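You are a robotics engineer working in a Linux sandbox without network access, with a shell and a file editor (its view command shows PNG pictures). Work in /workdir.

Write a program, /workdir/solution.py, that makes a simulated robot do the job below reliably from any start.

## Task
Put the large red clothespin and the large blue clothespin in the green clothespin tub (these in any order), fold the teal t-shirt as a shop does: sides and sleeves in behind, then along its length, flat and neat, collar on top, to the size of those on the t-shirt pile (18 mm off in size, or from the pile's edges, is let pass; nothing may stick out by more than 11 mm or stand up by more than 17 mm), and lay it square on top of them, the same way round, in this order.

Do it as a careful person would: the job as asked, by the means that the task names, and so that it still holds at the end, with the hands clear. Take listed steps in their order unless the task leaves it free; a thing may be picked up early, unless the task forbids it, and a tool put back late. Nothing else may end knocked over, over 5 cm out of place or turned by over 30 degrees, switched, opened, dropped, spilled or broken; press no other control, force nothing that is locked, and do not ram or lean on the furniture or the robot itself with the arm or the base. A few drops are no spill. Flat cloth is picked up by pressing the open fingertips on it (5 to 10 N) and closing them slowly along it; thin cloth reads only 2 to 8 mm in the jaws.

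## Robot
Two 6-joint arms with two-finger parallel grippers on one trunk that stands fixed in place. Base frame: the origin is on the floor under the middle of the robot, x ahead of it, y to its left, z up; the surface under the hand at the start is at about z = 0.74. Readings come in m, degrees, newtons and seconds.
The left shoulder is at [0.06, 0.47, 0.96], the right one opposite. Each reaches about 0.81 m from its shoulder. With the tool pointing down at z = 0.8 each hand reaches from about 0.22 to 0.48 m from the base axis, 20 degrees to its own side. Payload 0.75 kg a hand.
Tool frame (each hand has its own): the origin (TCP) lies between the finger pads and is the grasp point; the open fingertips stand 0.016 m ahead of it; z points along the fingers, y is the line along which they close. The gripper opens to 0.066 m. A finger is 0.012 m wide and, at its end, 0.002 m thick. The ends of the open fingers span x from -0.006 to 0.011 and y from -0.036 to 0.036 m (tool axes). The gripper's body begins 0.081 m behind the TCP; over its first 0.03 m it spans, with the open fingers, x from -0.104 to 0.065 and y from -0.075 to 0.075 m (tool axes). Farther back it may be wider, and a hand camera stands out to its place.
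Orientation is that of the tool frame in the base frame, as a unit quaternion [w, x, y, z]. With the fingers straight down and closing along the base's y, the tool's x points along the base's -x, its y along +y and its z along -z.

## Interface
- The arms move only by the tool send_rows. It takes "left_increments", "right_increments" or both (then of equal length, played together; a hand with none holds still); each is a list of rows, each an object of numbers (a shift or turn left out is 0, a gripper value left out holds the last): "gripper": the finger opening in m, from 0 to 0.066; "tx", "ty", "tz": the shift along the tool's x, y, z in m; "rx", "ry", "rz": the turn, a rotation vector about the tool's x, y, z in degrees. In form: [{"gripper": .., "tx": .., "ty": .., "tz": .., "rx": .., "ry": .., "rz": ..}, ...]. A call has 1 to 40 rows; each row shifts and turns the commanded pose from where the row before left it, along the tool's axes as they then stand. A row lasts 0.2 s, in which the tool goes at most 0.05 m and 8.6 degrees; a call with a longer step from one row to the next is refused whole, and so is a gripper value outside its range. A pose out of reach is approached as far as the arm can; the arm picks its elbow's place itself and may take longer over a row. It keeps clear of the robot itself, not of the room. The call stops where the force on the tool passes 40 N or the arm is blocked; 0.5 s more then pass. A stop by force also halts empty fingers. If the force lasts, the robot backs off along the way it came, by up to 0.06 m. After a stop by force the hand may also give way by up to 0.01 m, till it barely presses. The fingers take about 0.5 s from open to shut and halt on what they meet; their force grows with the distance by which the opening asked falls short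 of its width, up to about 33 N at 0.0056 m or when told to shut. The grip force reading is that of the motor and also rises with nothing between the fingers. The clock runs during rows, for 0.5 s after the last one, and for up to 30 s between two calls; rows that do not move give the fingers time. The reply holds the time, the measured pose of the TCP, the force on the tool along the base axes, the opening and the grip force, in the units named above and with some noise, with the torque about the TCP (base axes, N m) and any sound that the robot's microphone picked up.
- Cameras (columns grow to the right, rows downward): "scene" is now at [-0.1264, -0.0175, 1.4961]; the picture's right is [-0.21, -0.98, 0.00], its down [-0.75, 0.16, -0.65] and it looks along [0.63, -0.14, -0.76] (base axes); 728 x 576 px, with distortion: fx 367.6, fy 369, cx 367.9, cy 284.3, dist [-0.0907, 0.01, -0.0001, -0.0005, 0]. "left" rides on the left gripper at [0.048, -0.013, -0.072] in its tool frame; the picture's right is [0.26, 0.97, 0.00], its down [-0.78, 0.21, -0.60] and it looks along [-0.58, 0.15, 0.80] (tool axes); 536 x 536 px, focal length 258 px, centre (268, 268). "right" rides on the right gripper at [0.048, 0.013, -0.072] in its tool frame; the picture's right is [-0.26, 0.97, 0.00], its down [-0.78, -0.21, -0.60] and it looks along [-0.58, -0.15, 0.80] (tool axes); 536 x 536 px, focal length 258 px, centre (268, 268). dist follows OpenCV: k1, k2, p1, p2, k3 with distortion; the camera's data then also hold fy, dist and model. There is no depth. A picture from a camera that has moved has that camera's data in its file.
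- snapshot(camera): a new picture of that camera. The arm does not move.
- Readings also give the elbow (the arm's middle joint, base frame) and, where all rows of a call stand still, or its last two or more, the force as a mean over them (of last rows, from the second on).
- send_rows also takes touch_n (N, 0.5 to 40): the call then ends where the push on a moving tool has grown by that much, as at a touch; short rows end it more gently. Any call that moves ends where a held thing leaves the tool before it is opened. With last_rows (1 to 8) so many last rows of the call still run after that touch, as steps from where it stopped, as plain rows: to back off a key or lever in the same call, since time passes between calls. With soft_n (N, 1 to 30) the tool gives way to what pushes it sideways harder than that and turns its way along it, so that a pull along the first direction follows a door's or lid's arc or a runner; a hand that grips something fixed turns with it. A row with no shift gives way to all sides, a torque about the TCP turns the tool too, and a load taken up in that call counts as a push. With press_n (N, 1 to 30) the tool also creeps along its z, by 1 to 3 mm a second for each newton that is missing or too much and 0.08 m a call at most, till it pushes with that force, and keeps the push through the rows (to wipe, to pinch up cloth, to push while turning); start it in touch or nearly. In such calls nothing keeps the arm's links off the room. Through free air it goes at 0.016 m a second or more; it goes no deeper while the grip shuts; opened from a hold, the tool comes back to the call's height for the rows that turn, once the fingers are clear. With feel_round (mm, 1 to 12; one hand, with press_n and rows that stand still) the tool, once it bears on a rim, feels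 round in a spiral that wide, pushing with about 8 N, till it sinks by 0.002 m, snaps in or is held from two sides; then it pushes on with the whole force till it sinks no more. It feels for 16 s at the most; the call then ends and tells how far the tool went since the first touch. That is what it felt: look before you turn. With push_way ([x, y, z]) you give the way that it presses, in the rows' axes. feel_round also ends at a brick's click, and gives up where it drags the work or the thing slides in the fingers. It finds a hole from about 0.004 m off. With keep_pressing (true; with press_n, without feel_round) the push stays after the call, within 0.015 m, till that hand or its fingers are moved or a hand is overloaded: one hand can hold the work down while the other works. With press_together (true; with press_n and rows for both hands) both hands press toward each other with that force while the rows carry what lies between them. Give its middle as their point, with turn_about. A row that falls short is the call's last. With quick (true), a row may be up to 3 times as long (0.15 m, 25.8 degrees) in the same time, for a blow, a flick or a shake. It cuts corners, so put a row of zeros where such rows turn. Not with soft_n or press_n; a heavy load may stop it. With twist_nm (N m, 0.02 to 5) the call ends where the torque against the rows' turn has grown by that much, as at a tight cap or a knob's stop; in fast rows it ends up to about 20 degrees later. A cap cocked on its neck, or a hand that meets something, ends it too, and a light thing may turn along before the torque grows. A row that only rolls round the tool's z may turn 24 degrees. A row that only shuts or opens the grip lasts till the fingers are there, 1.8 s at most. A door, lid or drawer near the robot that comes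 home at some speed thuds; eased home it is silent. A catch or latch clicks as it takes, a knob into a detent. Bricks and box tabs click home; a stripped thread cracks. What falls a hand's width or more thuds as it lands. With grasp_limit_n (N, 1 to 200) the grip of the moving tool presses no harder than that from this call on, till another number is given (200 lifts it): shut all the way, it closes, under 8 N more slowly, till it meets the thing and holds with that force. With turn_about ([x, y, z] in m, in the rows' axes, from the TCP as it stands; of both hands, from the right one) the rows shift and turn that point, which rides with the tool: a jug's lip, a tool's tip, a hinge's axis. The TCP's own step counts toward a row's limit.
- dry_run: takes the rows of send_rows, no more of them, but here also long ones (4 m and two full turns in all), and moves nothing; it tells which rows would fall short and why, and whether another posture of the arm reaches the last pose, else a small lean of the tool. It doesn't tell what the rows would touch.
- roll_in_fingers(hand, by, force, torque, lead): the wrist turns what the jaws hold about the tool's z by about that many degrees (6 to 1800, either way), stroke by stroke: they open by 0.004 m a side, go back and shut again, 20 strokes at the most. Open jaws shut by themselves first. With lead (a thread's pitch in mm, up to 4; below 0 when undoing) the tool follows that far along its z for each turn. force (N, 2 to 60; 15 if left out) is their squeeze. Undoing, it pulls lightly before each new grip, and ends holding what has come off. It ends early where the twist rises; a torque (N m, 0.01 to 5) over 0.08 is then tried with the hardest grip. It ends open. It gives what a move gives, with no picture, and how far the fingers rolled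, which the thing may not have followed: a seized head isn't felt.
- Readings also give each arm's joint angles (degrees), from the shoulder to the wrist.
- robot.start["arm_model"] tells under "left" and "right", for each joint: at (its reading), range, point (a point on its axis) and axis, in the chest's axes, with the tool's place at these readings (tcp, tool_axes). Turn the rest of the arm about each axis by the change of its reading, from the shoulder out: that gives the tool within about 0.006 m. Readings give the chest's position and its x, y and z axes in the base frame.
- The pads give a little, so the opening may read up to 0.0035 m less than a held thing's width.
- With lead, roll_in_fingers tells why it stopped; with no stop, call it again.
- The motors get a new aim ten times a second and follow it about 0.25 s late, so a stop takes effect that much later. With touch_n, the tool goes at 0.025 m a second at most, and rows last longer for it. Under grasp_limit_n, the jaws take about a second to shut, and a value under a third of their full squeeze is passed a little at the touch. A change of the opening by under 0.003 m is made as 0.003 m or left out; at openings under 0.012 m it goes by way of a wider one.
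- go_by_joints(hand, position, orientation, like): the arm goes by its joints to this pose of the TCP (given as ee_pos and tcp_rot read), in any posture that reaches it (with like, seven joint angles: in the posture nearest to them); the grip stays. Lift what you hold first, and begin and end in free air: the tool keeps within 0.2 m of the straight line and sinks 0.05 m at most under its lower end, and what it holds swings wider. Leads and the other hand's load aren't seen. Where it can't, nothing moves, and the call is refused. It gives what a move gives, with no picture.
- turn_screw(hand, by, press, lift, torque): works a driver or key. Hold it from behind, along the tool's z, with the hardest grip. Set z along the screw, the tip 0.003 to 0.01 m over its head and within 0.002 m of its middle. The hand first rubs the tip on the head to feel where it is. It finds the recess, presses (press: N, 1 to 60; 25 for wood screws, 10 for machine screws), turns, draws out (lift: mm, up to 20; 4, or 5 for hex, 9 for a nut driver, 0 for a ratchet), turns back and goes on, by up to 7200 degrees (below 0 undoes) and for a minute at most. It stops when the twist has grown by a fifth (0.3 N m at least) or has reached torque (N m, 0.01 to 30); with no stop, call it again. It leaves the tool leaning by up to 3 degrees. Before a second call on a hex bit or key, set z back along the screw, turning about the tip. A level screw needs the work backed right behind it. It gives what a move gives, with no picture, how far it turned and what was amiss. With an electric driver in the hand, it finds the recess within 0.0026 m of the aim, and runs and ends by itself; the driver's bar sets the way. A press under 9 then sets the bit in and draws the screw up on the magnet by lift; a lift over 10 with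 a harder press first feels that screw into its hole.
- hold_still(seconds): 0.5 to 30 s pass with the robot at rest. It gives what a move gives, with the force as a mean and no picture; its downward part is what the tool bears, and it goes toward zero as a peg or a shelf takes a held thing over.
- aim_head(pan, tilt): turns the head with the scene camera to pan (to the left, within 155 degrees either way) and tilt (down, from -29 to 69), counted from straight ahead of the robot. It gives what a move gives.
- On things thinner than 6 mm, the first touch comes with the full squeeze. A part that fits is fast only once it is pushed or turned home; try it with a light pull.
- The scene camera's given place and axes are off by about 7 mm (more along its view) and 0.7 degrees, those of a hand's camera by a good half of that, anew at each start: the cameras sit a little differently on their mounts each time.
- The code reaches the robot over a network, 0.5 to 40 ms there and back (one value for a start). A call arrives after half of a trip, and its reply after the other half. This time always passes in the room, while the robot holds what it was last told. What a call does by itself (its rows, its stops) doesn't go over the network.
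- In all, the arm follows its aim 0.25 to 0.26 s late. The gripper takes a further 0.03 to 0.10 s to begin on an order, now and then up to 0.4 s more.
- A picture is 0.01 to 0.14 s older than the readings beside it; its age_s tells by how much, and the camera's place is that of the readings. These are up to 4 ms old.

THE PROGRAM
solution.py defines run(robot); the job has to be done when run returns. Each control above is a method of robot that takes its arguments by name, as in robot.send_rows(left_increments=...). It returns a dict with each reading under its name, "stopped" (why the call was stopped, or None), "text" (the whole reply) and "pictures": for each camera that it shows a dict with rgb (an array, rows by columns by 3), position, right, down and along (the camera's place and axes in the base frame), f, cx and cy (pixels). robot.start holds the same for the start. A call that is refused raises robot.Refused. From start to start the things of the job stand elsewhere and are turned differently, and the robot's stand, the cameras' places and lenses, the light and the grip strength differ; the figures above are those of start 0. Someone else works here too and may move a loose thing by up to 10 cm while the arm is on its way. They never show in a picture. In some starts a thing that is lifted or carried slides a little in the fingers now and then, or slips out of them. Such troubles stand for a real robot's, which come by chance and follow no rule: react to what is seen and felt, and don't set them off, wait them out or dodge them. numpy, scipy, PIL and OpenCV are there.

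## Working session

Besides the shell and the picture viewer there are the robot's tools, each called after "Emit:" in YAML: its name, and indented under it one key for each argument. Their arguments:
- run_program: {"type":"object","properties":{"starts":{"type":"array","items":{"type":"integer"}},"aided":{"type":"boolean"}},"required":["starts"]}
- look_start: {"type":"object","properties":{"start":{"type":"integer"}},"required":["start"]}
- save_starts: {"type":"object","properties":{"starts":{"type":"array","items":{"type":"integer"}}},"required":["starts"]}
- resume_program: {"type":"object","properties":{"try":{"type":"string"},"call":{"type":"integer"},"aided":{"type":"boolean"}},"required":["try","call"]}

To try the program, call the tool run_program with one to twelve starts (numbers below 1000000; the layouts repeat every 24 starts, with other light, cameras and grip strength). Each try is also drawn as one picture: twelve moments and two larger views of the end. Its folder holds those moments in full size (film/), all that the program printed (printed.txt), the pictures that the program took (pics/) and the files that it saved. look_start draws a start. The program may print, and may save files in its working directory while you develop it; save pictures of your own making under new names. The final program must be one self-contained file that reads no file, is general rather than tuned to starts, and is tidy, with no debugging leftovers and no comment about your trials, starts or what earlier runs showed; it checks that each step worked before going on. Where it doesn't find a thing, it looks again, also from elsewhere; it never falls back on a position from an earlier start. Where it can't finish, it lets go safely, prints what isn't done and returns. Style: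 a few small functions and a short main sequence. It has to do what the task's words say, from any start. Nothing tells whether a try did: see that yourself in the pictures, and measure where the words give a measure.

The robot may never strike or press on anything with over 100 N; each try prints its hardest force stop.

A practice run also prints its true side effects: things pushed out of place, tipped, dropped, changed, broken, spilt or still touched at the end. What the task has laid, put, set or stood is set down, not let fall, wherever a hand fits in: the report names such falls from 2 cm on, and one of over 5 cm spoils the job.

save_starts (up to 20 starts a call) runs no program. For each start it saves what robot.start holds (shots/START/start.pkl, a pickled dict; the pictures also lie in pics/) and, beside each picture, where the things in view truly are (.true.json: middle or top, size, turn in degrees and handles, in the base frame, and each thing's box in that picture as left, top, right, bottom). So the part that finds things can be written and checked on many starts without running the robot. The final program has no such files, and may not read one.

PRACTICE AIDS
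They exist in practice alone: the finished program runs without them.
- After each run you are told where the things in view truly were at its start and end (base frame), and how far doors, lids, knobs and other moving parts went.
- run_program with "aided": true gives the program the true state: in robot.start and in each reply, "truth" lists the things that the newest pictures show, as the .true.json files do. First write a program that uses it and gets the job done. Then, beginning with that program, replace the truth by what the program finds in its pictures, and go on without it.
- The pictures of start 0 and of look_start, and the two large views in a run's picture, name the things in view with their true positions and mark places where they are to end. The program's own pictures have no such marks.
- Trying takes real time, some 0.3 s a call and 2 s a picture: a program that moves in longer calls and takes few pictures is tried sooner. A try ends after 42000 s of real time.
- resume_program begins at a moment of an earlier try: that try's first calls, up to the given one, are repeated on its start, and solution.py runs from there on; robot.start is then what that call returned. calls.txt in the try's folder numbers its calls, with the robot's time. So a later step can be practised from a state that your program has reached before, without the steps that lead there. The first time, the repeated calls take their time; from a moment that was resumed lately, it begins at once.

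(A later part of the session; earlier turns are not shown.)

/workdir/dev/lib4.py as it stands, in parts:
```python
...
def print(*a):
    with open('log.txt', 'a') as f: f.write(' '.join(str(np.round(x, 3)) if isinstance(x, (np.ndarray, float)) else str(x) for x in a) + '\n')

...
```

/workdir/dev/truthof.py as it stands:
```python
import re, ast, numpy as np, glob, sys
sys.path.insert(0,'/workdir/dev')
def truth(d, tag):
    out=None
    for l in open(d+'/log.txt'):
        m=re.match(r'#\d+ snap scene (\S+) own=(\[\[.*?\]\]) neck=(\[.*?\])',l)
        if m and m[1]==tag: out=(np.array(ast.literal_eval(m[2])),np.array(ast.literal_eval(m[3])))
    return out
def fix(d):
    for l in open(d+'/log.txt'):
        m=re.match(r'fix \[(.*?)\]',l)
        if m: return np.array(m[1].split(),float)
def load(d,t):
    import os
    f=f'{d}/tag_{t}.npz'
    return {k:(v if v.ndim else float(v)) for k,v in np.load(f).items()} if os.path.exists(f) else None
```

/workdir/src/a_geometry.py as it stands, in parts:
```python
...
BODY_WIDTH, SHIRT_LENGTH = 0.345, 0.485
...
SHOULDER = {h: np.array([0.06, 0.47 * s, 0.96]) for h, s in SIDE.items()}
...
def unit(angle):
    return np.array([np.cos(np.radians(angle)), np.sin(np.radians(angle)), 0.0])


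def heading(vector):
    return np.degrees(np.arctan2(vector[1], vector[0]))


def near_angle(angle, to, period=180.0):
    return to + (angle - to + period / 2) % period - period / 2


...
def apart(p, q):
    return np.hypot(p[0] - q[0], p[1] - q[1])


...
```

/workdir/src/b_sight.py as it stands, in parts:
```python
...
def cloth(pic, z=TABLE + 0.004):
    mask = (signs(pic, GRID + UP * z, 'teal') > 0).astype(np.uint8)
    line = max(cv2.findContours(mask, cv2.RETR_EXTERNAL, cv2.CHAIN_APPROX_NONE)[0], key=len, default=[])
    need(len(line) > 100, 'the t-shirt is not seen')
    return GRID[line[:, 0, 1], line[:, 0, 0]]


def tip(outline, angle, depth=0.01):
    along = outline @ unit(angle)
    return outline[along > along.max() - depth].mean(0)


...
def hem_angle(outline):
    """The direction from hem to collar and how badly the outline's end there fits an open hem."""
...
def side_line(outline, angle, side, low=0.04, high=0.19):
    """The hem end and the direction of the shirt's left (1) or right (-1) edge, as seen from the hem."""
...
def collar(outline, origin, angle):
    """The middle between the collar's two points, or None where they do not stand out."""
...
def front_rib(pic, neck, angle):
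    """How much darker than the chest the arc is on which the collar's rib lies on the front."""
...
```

View /workdir/start0/pics/000_scene.png

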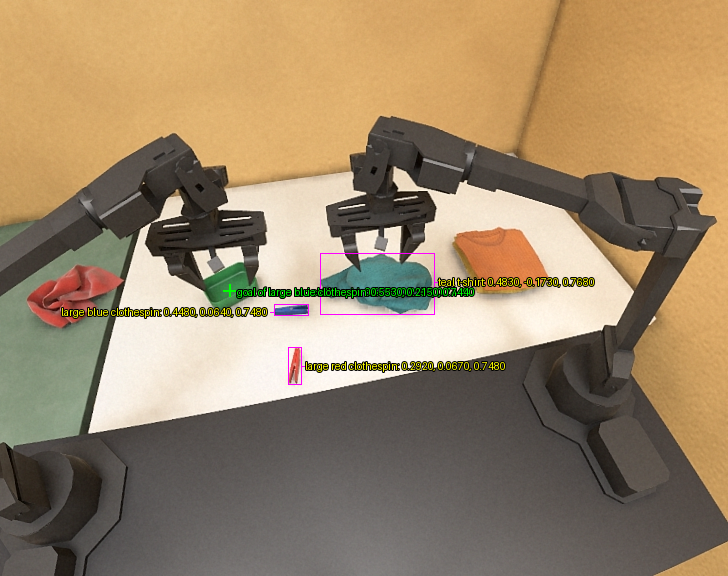

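View /tmp/m.png

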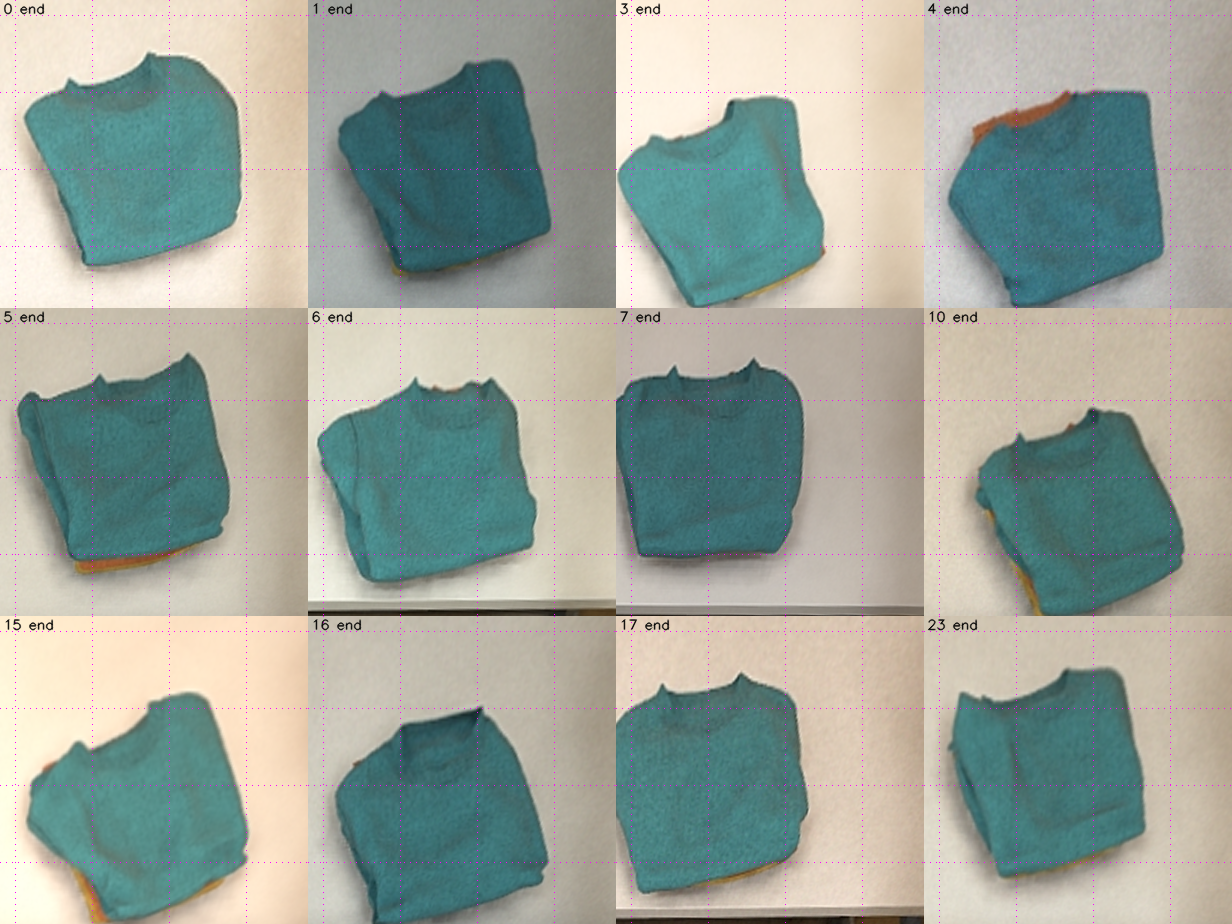

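```bash
cd /workdir; grep -n "push" dev/e019.py dev/e018.py | head; cat > /tmp/v7.py <<'EOF'
import sys,json,time,glob; sys.path.insert(0,'/workdir/dev')
exec(open('/workdir/src/a_geometry.py').read()+open('/workdir/src/b_sight.py').read())
from truthof import load,truth,fix
for run in sys.argv[1].split(','):
  for d in sorted(glob.glob(f'/workdir/runs/{run}_start*'),key=lambda s:int(s.split('start')[-1])):
    out=[]
    for tag in sys.argv[2].split(','):
        p=load(d,tag); t=truth(d,tag)
        if p is None or t is None: continue
        own,neck=t; C=cloth(p); a,m=hem_angle(C); ta=heading(neck-own[:2].mean(0))
        out.append(f"{tag} a={a:4d} d={near_angle(a-ta,0,360):4.0f} m={m*1000:4.1f} L={np.ptp(C@unit(a)):.3f}")
    print(d[-11:],' | '.join(out))
EOF
python3 /tmp/v7.py 020,019 heap,lay1,flat,R,strip
```

```text
dev/e019.py:162:        push_pile(A, c, yaw, goal, 12, 15)
dev/e018.py:136:        push_pile(A, c, yaw, goal, 15, 15)
dev/e018.py:144:    push_pile(A, c, yaw, home[0], home[1], 22)
/020_start0 heap a= -24 d= -14 m=25.1 L=0.191 | lay1 a=-168 d= -11 m= 3.1 L=0.364 | flat a=-177 d=   0 m= 3.2 L=0.484 | R a= -87 d=   1 m= 4.1 L=0.482 | strip a=   3 d=  93 m=27.3 L=0.218
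/020_start1 heap a=  -6 d= -15 m=24.1 L=0.197 | lay1 a=-168 d= -14 m= 4.1 L=0.383 | flat a=-174 d=   0 m= 4.2 L=0.498 | R a= -87 d=   1 m= 4.7 L=0.484 | strip a=   3 d=  93 m=28.4 L=0.224
/020_start3 heap a= -15 d=  -8 m=25.5 L=0.189 | lay1 a=-165 d= -14 m= 3.9 L=0.361 | flat a=-177 d=   0 m= 3.4 L=0.479 | R a= -87 d=   3 m= 4.2 L=0.482 | strip a=   3 d=  91 m=25.7 L=0.199
/020_start4 heap a=  -9 d= -16 m=25.3 L=0.191 | lay1 a=-159 d=  -5 m= 3.9 L=0.411 | flat a=-174 d=  -1 m= 5.4 L=0.489 | R a= -87 d=   1 m= 4.6 L=0.480 | strip a=   3 d=  93 m=27.6 L=0.222
/020_start5 heap a=   0 d= -15 m=24.7 L=0.194 | lay1 a=-171 d= -14 m= 4.1 L=0.369 | flat a=-174 d=  -4 m= 4.3 L=0.497 | R a= -90 d=   1 m= 3.1 L=0.478 | strip a=   3 d=  92 m=26.7 L=0.208
/020_start6 heap a=   0 d=  -9 m=25.9 L=0.196 | lay1 a=-171 d=  -4 m= 2.2 L=0.347 | flat a=-180 d=  -2 m= 1.6 L=0.456 | R a= -87 d=   1 m= 3.0 L=0.432 | strip a=   0 d=  93 m=23.8 L=0.228
/020_start7 heap a= -33 d= -15 m=23.9 L=0.195 | lay1 a=-171 d=  -4 m= 4.4 L=0.351 | flat a=-183 d=   2 m= 3.6 L=0.491 | R a= -84 d=   2 m= 4.0 L=0.490 | strip a=   3 d=  92 m=27.4 L=0.219
020_start10 heap a=  -9 d= -18 m=24.4 L=0.190 | lay1 a=-174 d=  -8 m= 3.5 L=0.360 | flat a=-183 d=  -1 m= 4.1 L=0.475 | R a= -87 d=   2 m= 4.5 L=0.489 | strip a=   3 d=  94 m=28.3 L=0.229
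020_start15 heap a= -45 d= -16 m=24.2 L=0.184 | lay1 a=-162 d=  -8 m= 3.0 L=0.398 | flat a=-177 d=  -0 m= 4.0 L=0.482 | R a= -84 d=   3 m= 4.4 L=0.477 | strip a=   0 d=  89 m=25.9 L=0.214
020_start16 heap a=   6 d=  -9 m=26.1 L=0.194 | lay1 a=-171 d=  -9 m= 2.3 L=0.354 | flat a=-180 d=  -1 m= 2.7 L=0.458 | R a= -87 d=   2 m= 3.3 L=0.478 | strip a=  24 d= 115 m=25.7 L=0.346
020_start17 heap a= -30 d= -14 m=24.3 L=0.192 | lay1 a=-168 d= -10 m= 2.4 L=0.371 | flat a=-180 d=   0 m= 2.3 L=0.470 | R a= -84 d=   3 m= 4.2 L=0.447 | strip a=   3 d=  96 m=26.6 L=0.236
020_start23 heap a= -36 d= -16 m=25.5 L=0.187 | lay1 a=-171 d=  -9 m= 3.6 L=0.361 | flat a=-183 d=  -1 m= 3.6 L=0.471 | R a= -84 d=  -0 m= 4.3 L=0.481 | strip a=   3 d=  94 m=26.4 L=0.207
/019_start0 heap a= -24 d= -14 m=25.1 L=0.191 | lay1 a=-168 d=  -8 m= 3.1 L=0.374 | flat a=-180 d=  -1 m= 2.9 L=0.478 | R a= -87 d=   1 m= 5.1 L=0.480 | strip a=-177 d= -85 m=26.6 L=0.210
/019_start1 heap a=  -6 d= -15 m=24.1 L=0.198 | lay1 a=-171 d=  -3 m= 2.7 L=0.368 | flat a=-177 d=   1 m= 3.7 L=0.492 | R a= -87 d=   2 m= 4.3 L=0.481 | strip a=  24 d= 115 m=25.2 L=0.332
/019_start3 heap a= -15 d=  -8 m=25.5 L=0.189 | lay1 a=-165 d=  -6 m= 3.3 L=0.377 | flat a=-180 d=  -1 m= 4.6 L=0.468 | R a=  18 d=-168 m=16.0 L=0.481 | strip a=-171 d=   5 m=11.2 L=0.453
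/019_start4 heap a=  -9 d= -16 m=25.2 L=0.190 | lay1 a=  84 d=-157 m=13.5 L=0.202 | flat a=  84 d=-156 m=13.5 L=0.204 | R a=  84 d=-156 m=13.8 L=0.202 | strip a=   9 d=-128 m=10.0 L=0.229
/019_start5 heap a=   0 d= -15 m=24.7 L=0.194 | lay1 a=-171 d=  -7 m= 2.7 L=0.372 | flat a=-183 d=  -3 m= 3.8 L=0.479 | R a= -84 d=   2 m= 5.1 L=0.482 | strip a=   3 d=  93 m=27.5 L=0.221
/019_start6 heap a=  -6 d= -15 m=25.8 L=0.189 | lay1 a=-171 d=  -5 m= 2.7 L=0.345 | flat a=-180 d=  -1 m= 2.9 L=0.454 | R a= -87 d=  -3 m= 4.4 L=0.436 | strip a=  21 d= 119 m=22.2 L=0.321
/019_start7 heap a= -33 d= -15 m=24.0 L=0.195 | lay1 a=-174 d=  -8 m= 3.1 L=0.342 | flat a=-180 d=   1 m= 2.9 L=0.472 | R a= -84 d=   2 m= 5.3 L=0.462 | strip a=   0 d=  92 m=26.8 L=0.224
019_start10 heap a=  -9 d= -18 m=24.5 L=0.189 | lay1 a=-171 d=  -8 m= 4.2 L=0.369 | flat a=-183 d=  -1 m= 4.3 L=0.483 | R a= -87 d=   2 m= 5.3 L=0.488 | strip a=   0 d=  89 m=25.9 L=0.200
019_start15 heap a= -45 d= -16 m=24.1 L=0.184 | lay1 a=-165 d=  -8 m= 3.2 L=0.385 | flat a=-177 d=  -2 m= 2.9 L=0.479 | R a= -84 d=   1 m= 3.5 L=0.487 | strip a=-177 d= -90 m=27.3 L=0.229
019_start16 heap a=   6 d=  -9 m=26.2 L=0.194 | lay1 a=-171 d= -13 m= 3.8 L=0.353 | flat a=-177 d=  -3 m= 3.2 L=0.478 | R a= -84 d=   2 m= 3.9 L=0.473 | strip a=-177 d= -85 m=26.3 L=0.206
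019_start17 heap a= -30 d= -14 m=24.3 L=0.191 | lay1 a=-168 d=  -7 m= 2.6 L=0.381 | flat a=-180 d=   0 m= 1.8 L=0.468 | R a= -87 d=  -1 m= 3.5 L=0.463 | strip a=   0 d=  95 m=24.0 L=0.226
019_start23 heap a= -36 d= -16 m=25.5 L=0.186 | lay1 a=-171 d=  -9 m= 3.1 L=0.350 | flat a=-183 d=  -1 m= 3.1 L=0.477 | R a= -84 d=   1 m= 3.7 L=0.476 | strip a=-180 d= -89 m=25.3 L=0.206
```

```bash
cd /workdir; COLS=6 python3 dev/view.py 020 all lay1,flat,R 0.15 0.8 -0.36 0.36 0.0032 0.745
```

```text
(no output)
```

View /tmp/m.png

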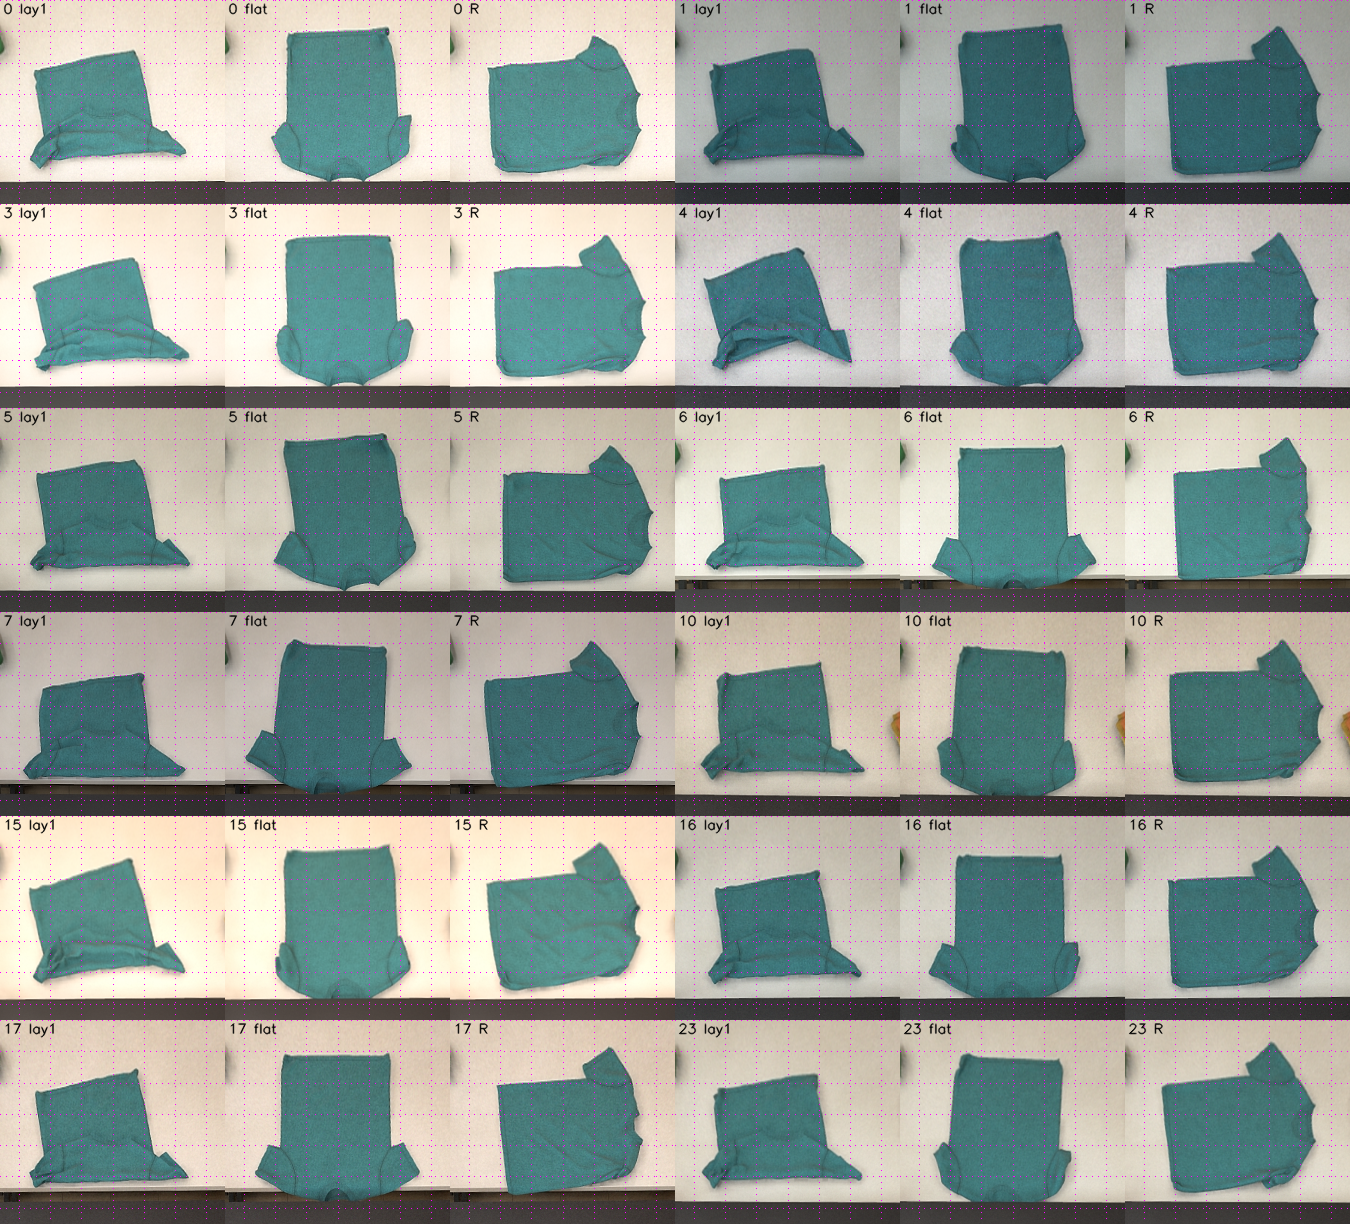

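```bash
cd /workdir; cat > /tmp/v8.py <<'EOF'
import sys,json,time,glob; sys.path.insert(0,'/workdir/dev')
exec(open('/workdir/src/a_geometry.py').read()+open('/workdir/src/b_sight.py').read())
from truthof import load,truth,fix
for run,tag in [a.split(':') for a in sys.argv[1:]]:
  out=[]
  for d in sorted(glob.glob(f'/workdir/runs/{run}_start*'),key=lambda s:int(s.split('start')[-1])):
        p=load(d,tag); t=truth(d,tag)
        if p is None or t is None: continue
        own,neck=t; C=cloth(p); a,m=hem_angle(C)
        if m>0.008: out.append(d.split('start')[-1]+' nohem'); continue
        c,a=side_line(C,a,1); o=c-unit(a+90)*BODY_WIDTH/2; n=collar(C,o,a)
        face=np.cross(own[0]-own[1],neck-own[:2].mean(0))[2]
        out.append(f"{d.split('start')[-1]} a={a:.0f} f={np.sign(face):.0f} "+('none' if n is None else f"u={(n-o)@unit(a):.3f} v={(n-o)@unit(a+90):.3f} rib={front_rib(p,n,a):.3f}"))
  print(run,tag); print('\n'.join(out))
EOF
ls runs/014_start0 runs/015_start0 runs/016_start0| grep tag | tr '\n' ' '; python3 /tmp/v8.py 020:R 018:R 014:B
```

```text
tag_A.npz tag_Ahold.npz tag_Al.npz tag_Aprel.npz tag_Aprer.npz tag_Ar.npz tag_B.npz tag_Bhang.npz tag_Bl.npz tag_Bprel.npz tag_Bprer.npz tag_Br.npz tag_H.npz tag_Hapex.npz tag_Hl.npz tag_Hprel.npz tag_Hprer.npz tag_Hr.npz tag_R.npz tag_Thang.npz tag_Tl.npz tag_Tlaid.npz tag_Tlaidl.npz tag_Tlaidr.npz tag_Tprel.npz tag_Tprer.npz tag_Tr.npz tag_end.npz tag_endr.npz tag_flat.npz tag_hang.npz tag_hangb.npz tag_heap.npz tag_lay1.npz tag_p0.npz tag_p1.npz tag_pack.npz tag_start.npz tag_stretch.npz tag_Mhang.npz tag_Mhangr.npz tag_Ml.npz tag_Mprel.npz tag_Mprer.npz tag_Mr.npz tag_Mup.npz tag_R.npz tag_Thang.npz tag_Thangr.npz tag_Tl.npz tag_Tprel.npz tag_Tprer.npz tag_Tr.npz tag_Tup.npz tag_Z0.npz tag_Z00l.npz tag_Z00prel.npz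 tag_Z00prer.npz tag_Z00r.npz tag_Z0hang.npz tag_Z0mid.npz tag_Z1.npz tag_Z10l.npz tag_Z10prel.npz tag_Z10prer.npz tag_Z10r.npz tag_Z1hang.npz tag_Z1mid.npz tag_end.npz tag_endr.npz tag_flat.npz tag_hang.npz tag_hangb.npz tag_heap.npz tag_lay1.npz tag_p0.npz tag_p1.npz tag_pack.npz tag_pack2.npz tag_start.npz tag_stretch.npz tag_Mhang.npz tag_Mhangr.npz tag_Ml.npz tag_Mlaid.npz tag_Mprel.npz tag_Mprer.npz tag_Mr.npz tag_Mup.npz tag_R.npz tag_Thang.npz tag_Tl.npz tag_Tlaid.npz tag_Tprel.npz tag_Tprer.npz tag_Tr.npz tag_Tup.npz tag_Z0.npz tag_Z00l.npz tag_Z00prel.npz tag_Z00prer.npz tag_Z00r.npz tag_Z0hang.npz tag_Z0mid.npz tag_end.npz tag_endr.npz tag_flat.npz tag_hang.npz tag_hangb.npz tag_heap.npz tag_lay1.npz tag_p0.npz tag_p1.npz tag_pack.npz tag_pack2.npz tag_start.npz tag_stretch.npz 020 R
0 a=-87 f=-1 u=0.477 v=-0.002 rib=0.081
1 a=-85 f=-1 u=0.482 v=-0.017 rib=0.088
3 a=-88 f=-1 u=0.475 v=-0.007 rib=0.083
4 a=-84 f=-1 u=0.476 v=-0.026 rib=0.075
5 a=-91 f=-1 u=0.476 v=-0.002 rib=0.091
6 a=-86 f=-1 u=0.429 v=0.015 rib=0.001
7 a=-86 f=-1 u=0.486 v=0.008 rib=0.075
10 a=-89 f=-1 u=0.481 v=0.005 rib=0.096
15 a=-84 f=-1 u=0.470 v=-0.004 rib=0.051
16 a=-88 f=-1 u=0.471 v=0.001 rib=0.094
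17 a=-86 f=-1 u=0.444 v=0.010 rib=0.006
23 a=-84 f=-1 u=0.472 v=0.003 rib=0.088
018 R
0 a=-88 f=-1 u=0.478 v=-0.026 rib=0.078
1 a=-87 f=-1 u=0.481 v=-0.017 rib=0.091
3 a=-86 f=-1 u=0.477 v=0.002 rib=0.079
4 nohem
5 a=-86 f=-1 u=0.477 v=-0.004 rib=0.088
6 a=-87 f=-1 u=0.469 v=-0.000 rib=0.092
7 a=-87 f=-1 u=0.470 v=0.014 rib=0.080
10 nohem
15 a=-88 f=-1 u=0.475 v=0.013 rib=0.107
16 a=-83 f=-1 u=0.471 v=-0.016 rib=0.108
17 a=-83 f=-1 u=0.465 v=0.000 rib=0.075
23 a=-86 f=-1 u=0.473 v=-0.000 rib=0.094
014 B
0 nohem
1 nohem
3 nohem
4 nohem
5 nohem
6 nohem
7 a=-109 f=1 none
10 a=-102 f=1 u=0.449 v=-0.020 rib=0.034
15 nohem
16 nohem
17 nohem
23 nohem
```

```bash
cd /workdir; cat > /tmp/v9.py <<'EOF'
import sys,json,time,glob; sys.path.insert(0,'/workdir/dev')
exec(open('/workdir/src/a_geometry.py').read()+open('/workdir/src/b_sight.py').read())
from truthof import load,truth,fix
seen=set()
for d in sorted(glob.glob(f'/workdir/runs/0*_start*'))[::-1]:
        s=d.split('start')[-1]
        try: p=load(d,'heap'); t=truth(d,'heap')
        except Exception: continue
        if p is None or t is None or s in seen or 'white' not in p: continue
        seen.add(s); own,neck=t; C=cloth(p); mid=C.mean(0)
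        q=tip(C,85); r=np.linalg.norm(C-mid,axis=1)+ 0.3*(C-mid)[:,1]; q2=C[r>r.max()-0.006].mean(0)
        print(d[-12:], np.round((q-own[2])[:2]*1000), np.round((q2-own[2])[:2]*1000), round(heading(q2-mid)), round(apart(q2,SHOULDER['left']),3))
EOF
python3 /tmp/v9.py; COLS=6 python3 dev/view.py 020 all heap 0.25 0.7 -0.5 0.1 0.0025 0.745
```

```text
s/020_start7 [10.  7.] [26.  8.] 68 0.735
s/020_start6 [14. 10.] [ 8. 10.] 99 0.694
s/020_start5 [14.  6.] [7. 6.] 105 0.633
s/020_start4 [13. 10.] [10. 11.] 95 0.583
s/020_start3 [8. 6.] [10.  8.] 84 0.561
/020_start23 [11.  9.] [22. 12.] 67 0.608
/020_start17 [19. 13.] [28. 16.] 71 0.611
/020_start16 [14. 13.] [ 8. 14.] 104 0.61
/020_start15 [16. 10.] [27. 13.] 59 0.59
/020_start10 [18. 10.] [18. 12.] 94 0.467
s/020_start1 [14.  7.] [9. 8.] 100 0.676
s/020_start0 [12.  6.] [22.  8.] 78 0.681
/013_start14 [-1.  9.] [ 6. 11.] 79 0.577
/013_start13 [-2. 11.] [ 3. 13.] 83 0.547
/013_start12 [ 8. -1.] [9. 1.] 92 0.524
```

View /tmp/m.png

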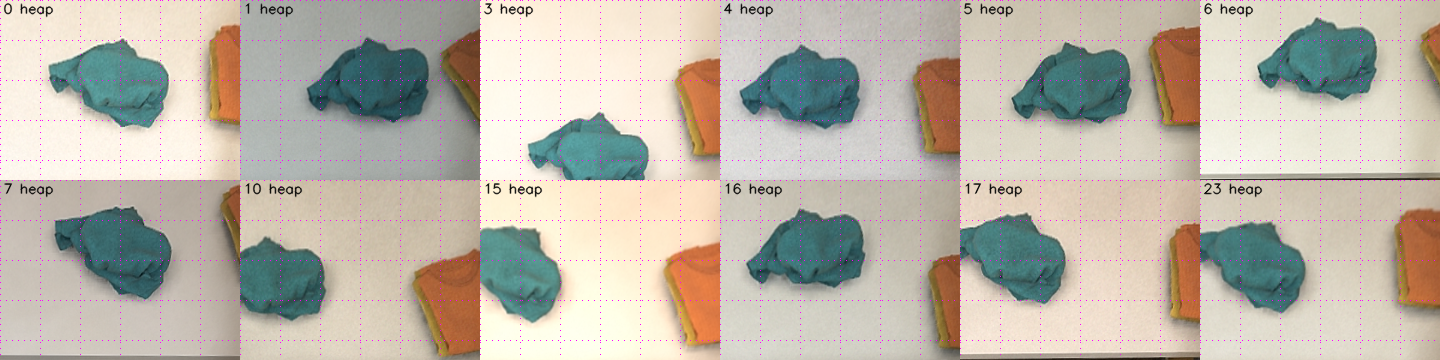

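```bash
cd /workdir; python3 /tmp/v8.py 014:R 013:R 2>&1 | tail -30; grep -n "push_pile(A, c, yaw, home" -B3 -A6 dev/e018.py
```

```text
014 R
0 a=-87 f=-1 u=0.481 v=0.001 rib=0.083
1 a=-87 f=-1 u=0.484 v=-0.021 rib=0.099
3 a=-83 f=-1 u=0.479 v=0.004 rib=0.079
4 a=-92 f=-1 u=0.483 v=0.013 rib=0.092
5 a=-88 f=-1 u=0.481 v=-0.012 rib=0.087
6 nohem
7 a=-86 f=-1 u=0.487 v=-0.004 rib=0.083
10 a=-90 f=-1 u=0.487 v=0.009 rib=0.078
15 a=-85 f=-1 u=0.485 v=0.009 rib=0.086
16 a=-85 f=-1 u=0.470 v=-0.006 rib=0.089
17 a=-89 f=-1 u=0.479 v=-0.001 rib=0.090
23 a=-84 f=-1 u=0.474 v=-0.008 rib=0.093
013 R

141-    o = s_fold(A, grips, ang, hang, length, c, yaw, mode, stretch, 2)
142-    extents(A.snap(tag='end'), o, yaw, TOP + 0.015, (0.03, 0.08, 0.13, 0.18), (-0.09, -0.055, 0, 0.055, 0.09))
143-    A.play(dict(right=reach('right', at(c - unit(yaw) * 0.10, 0.95), yaw), right_grip=0.066)); A.snap('right', 'endr')
144:    push_pile(A, c, yaw, home[0], home[1], 22)
145-    see_pile(A, 'back')
```

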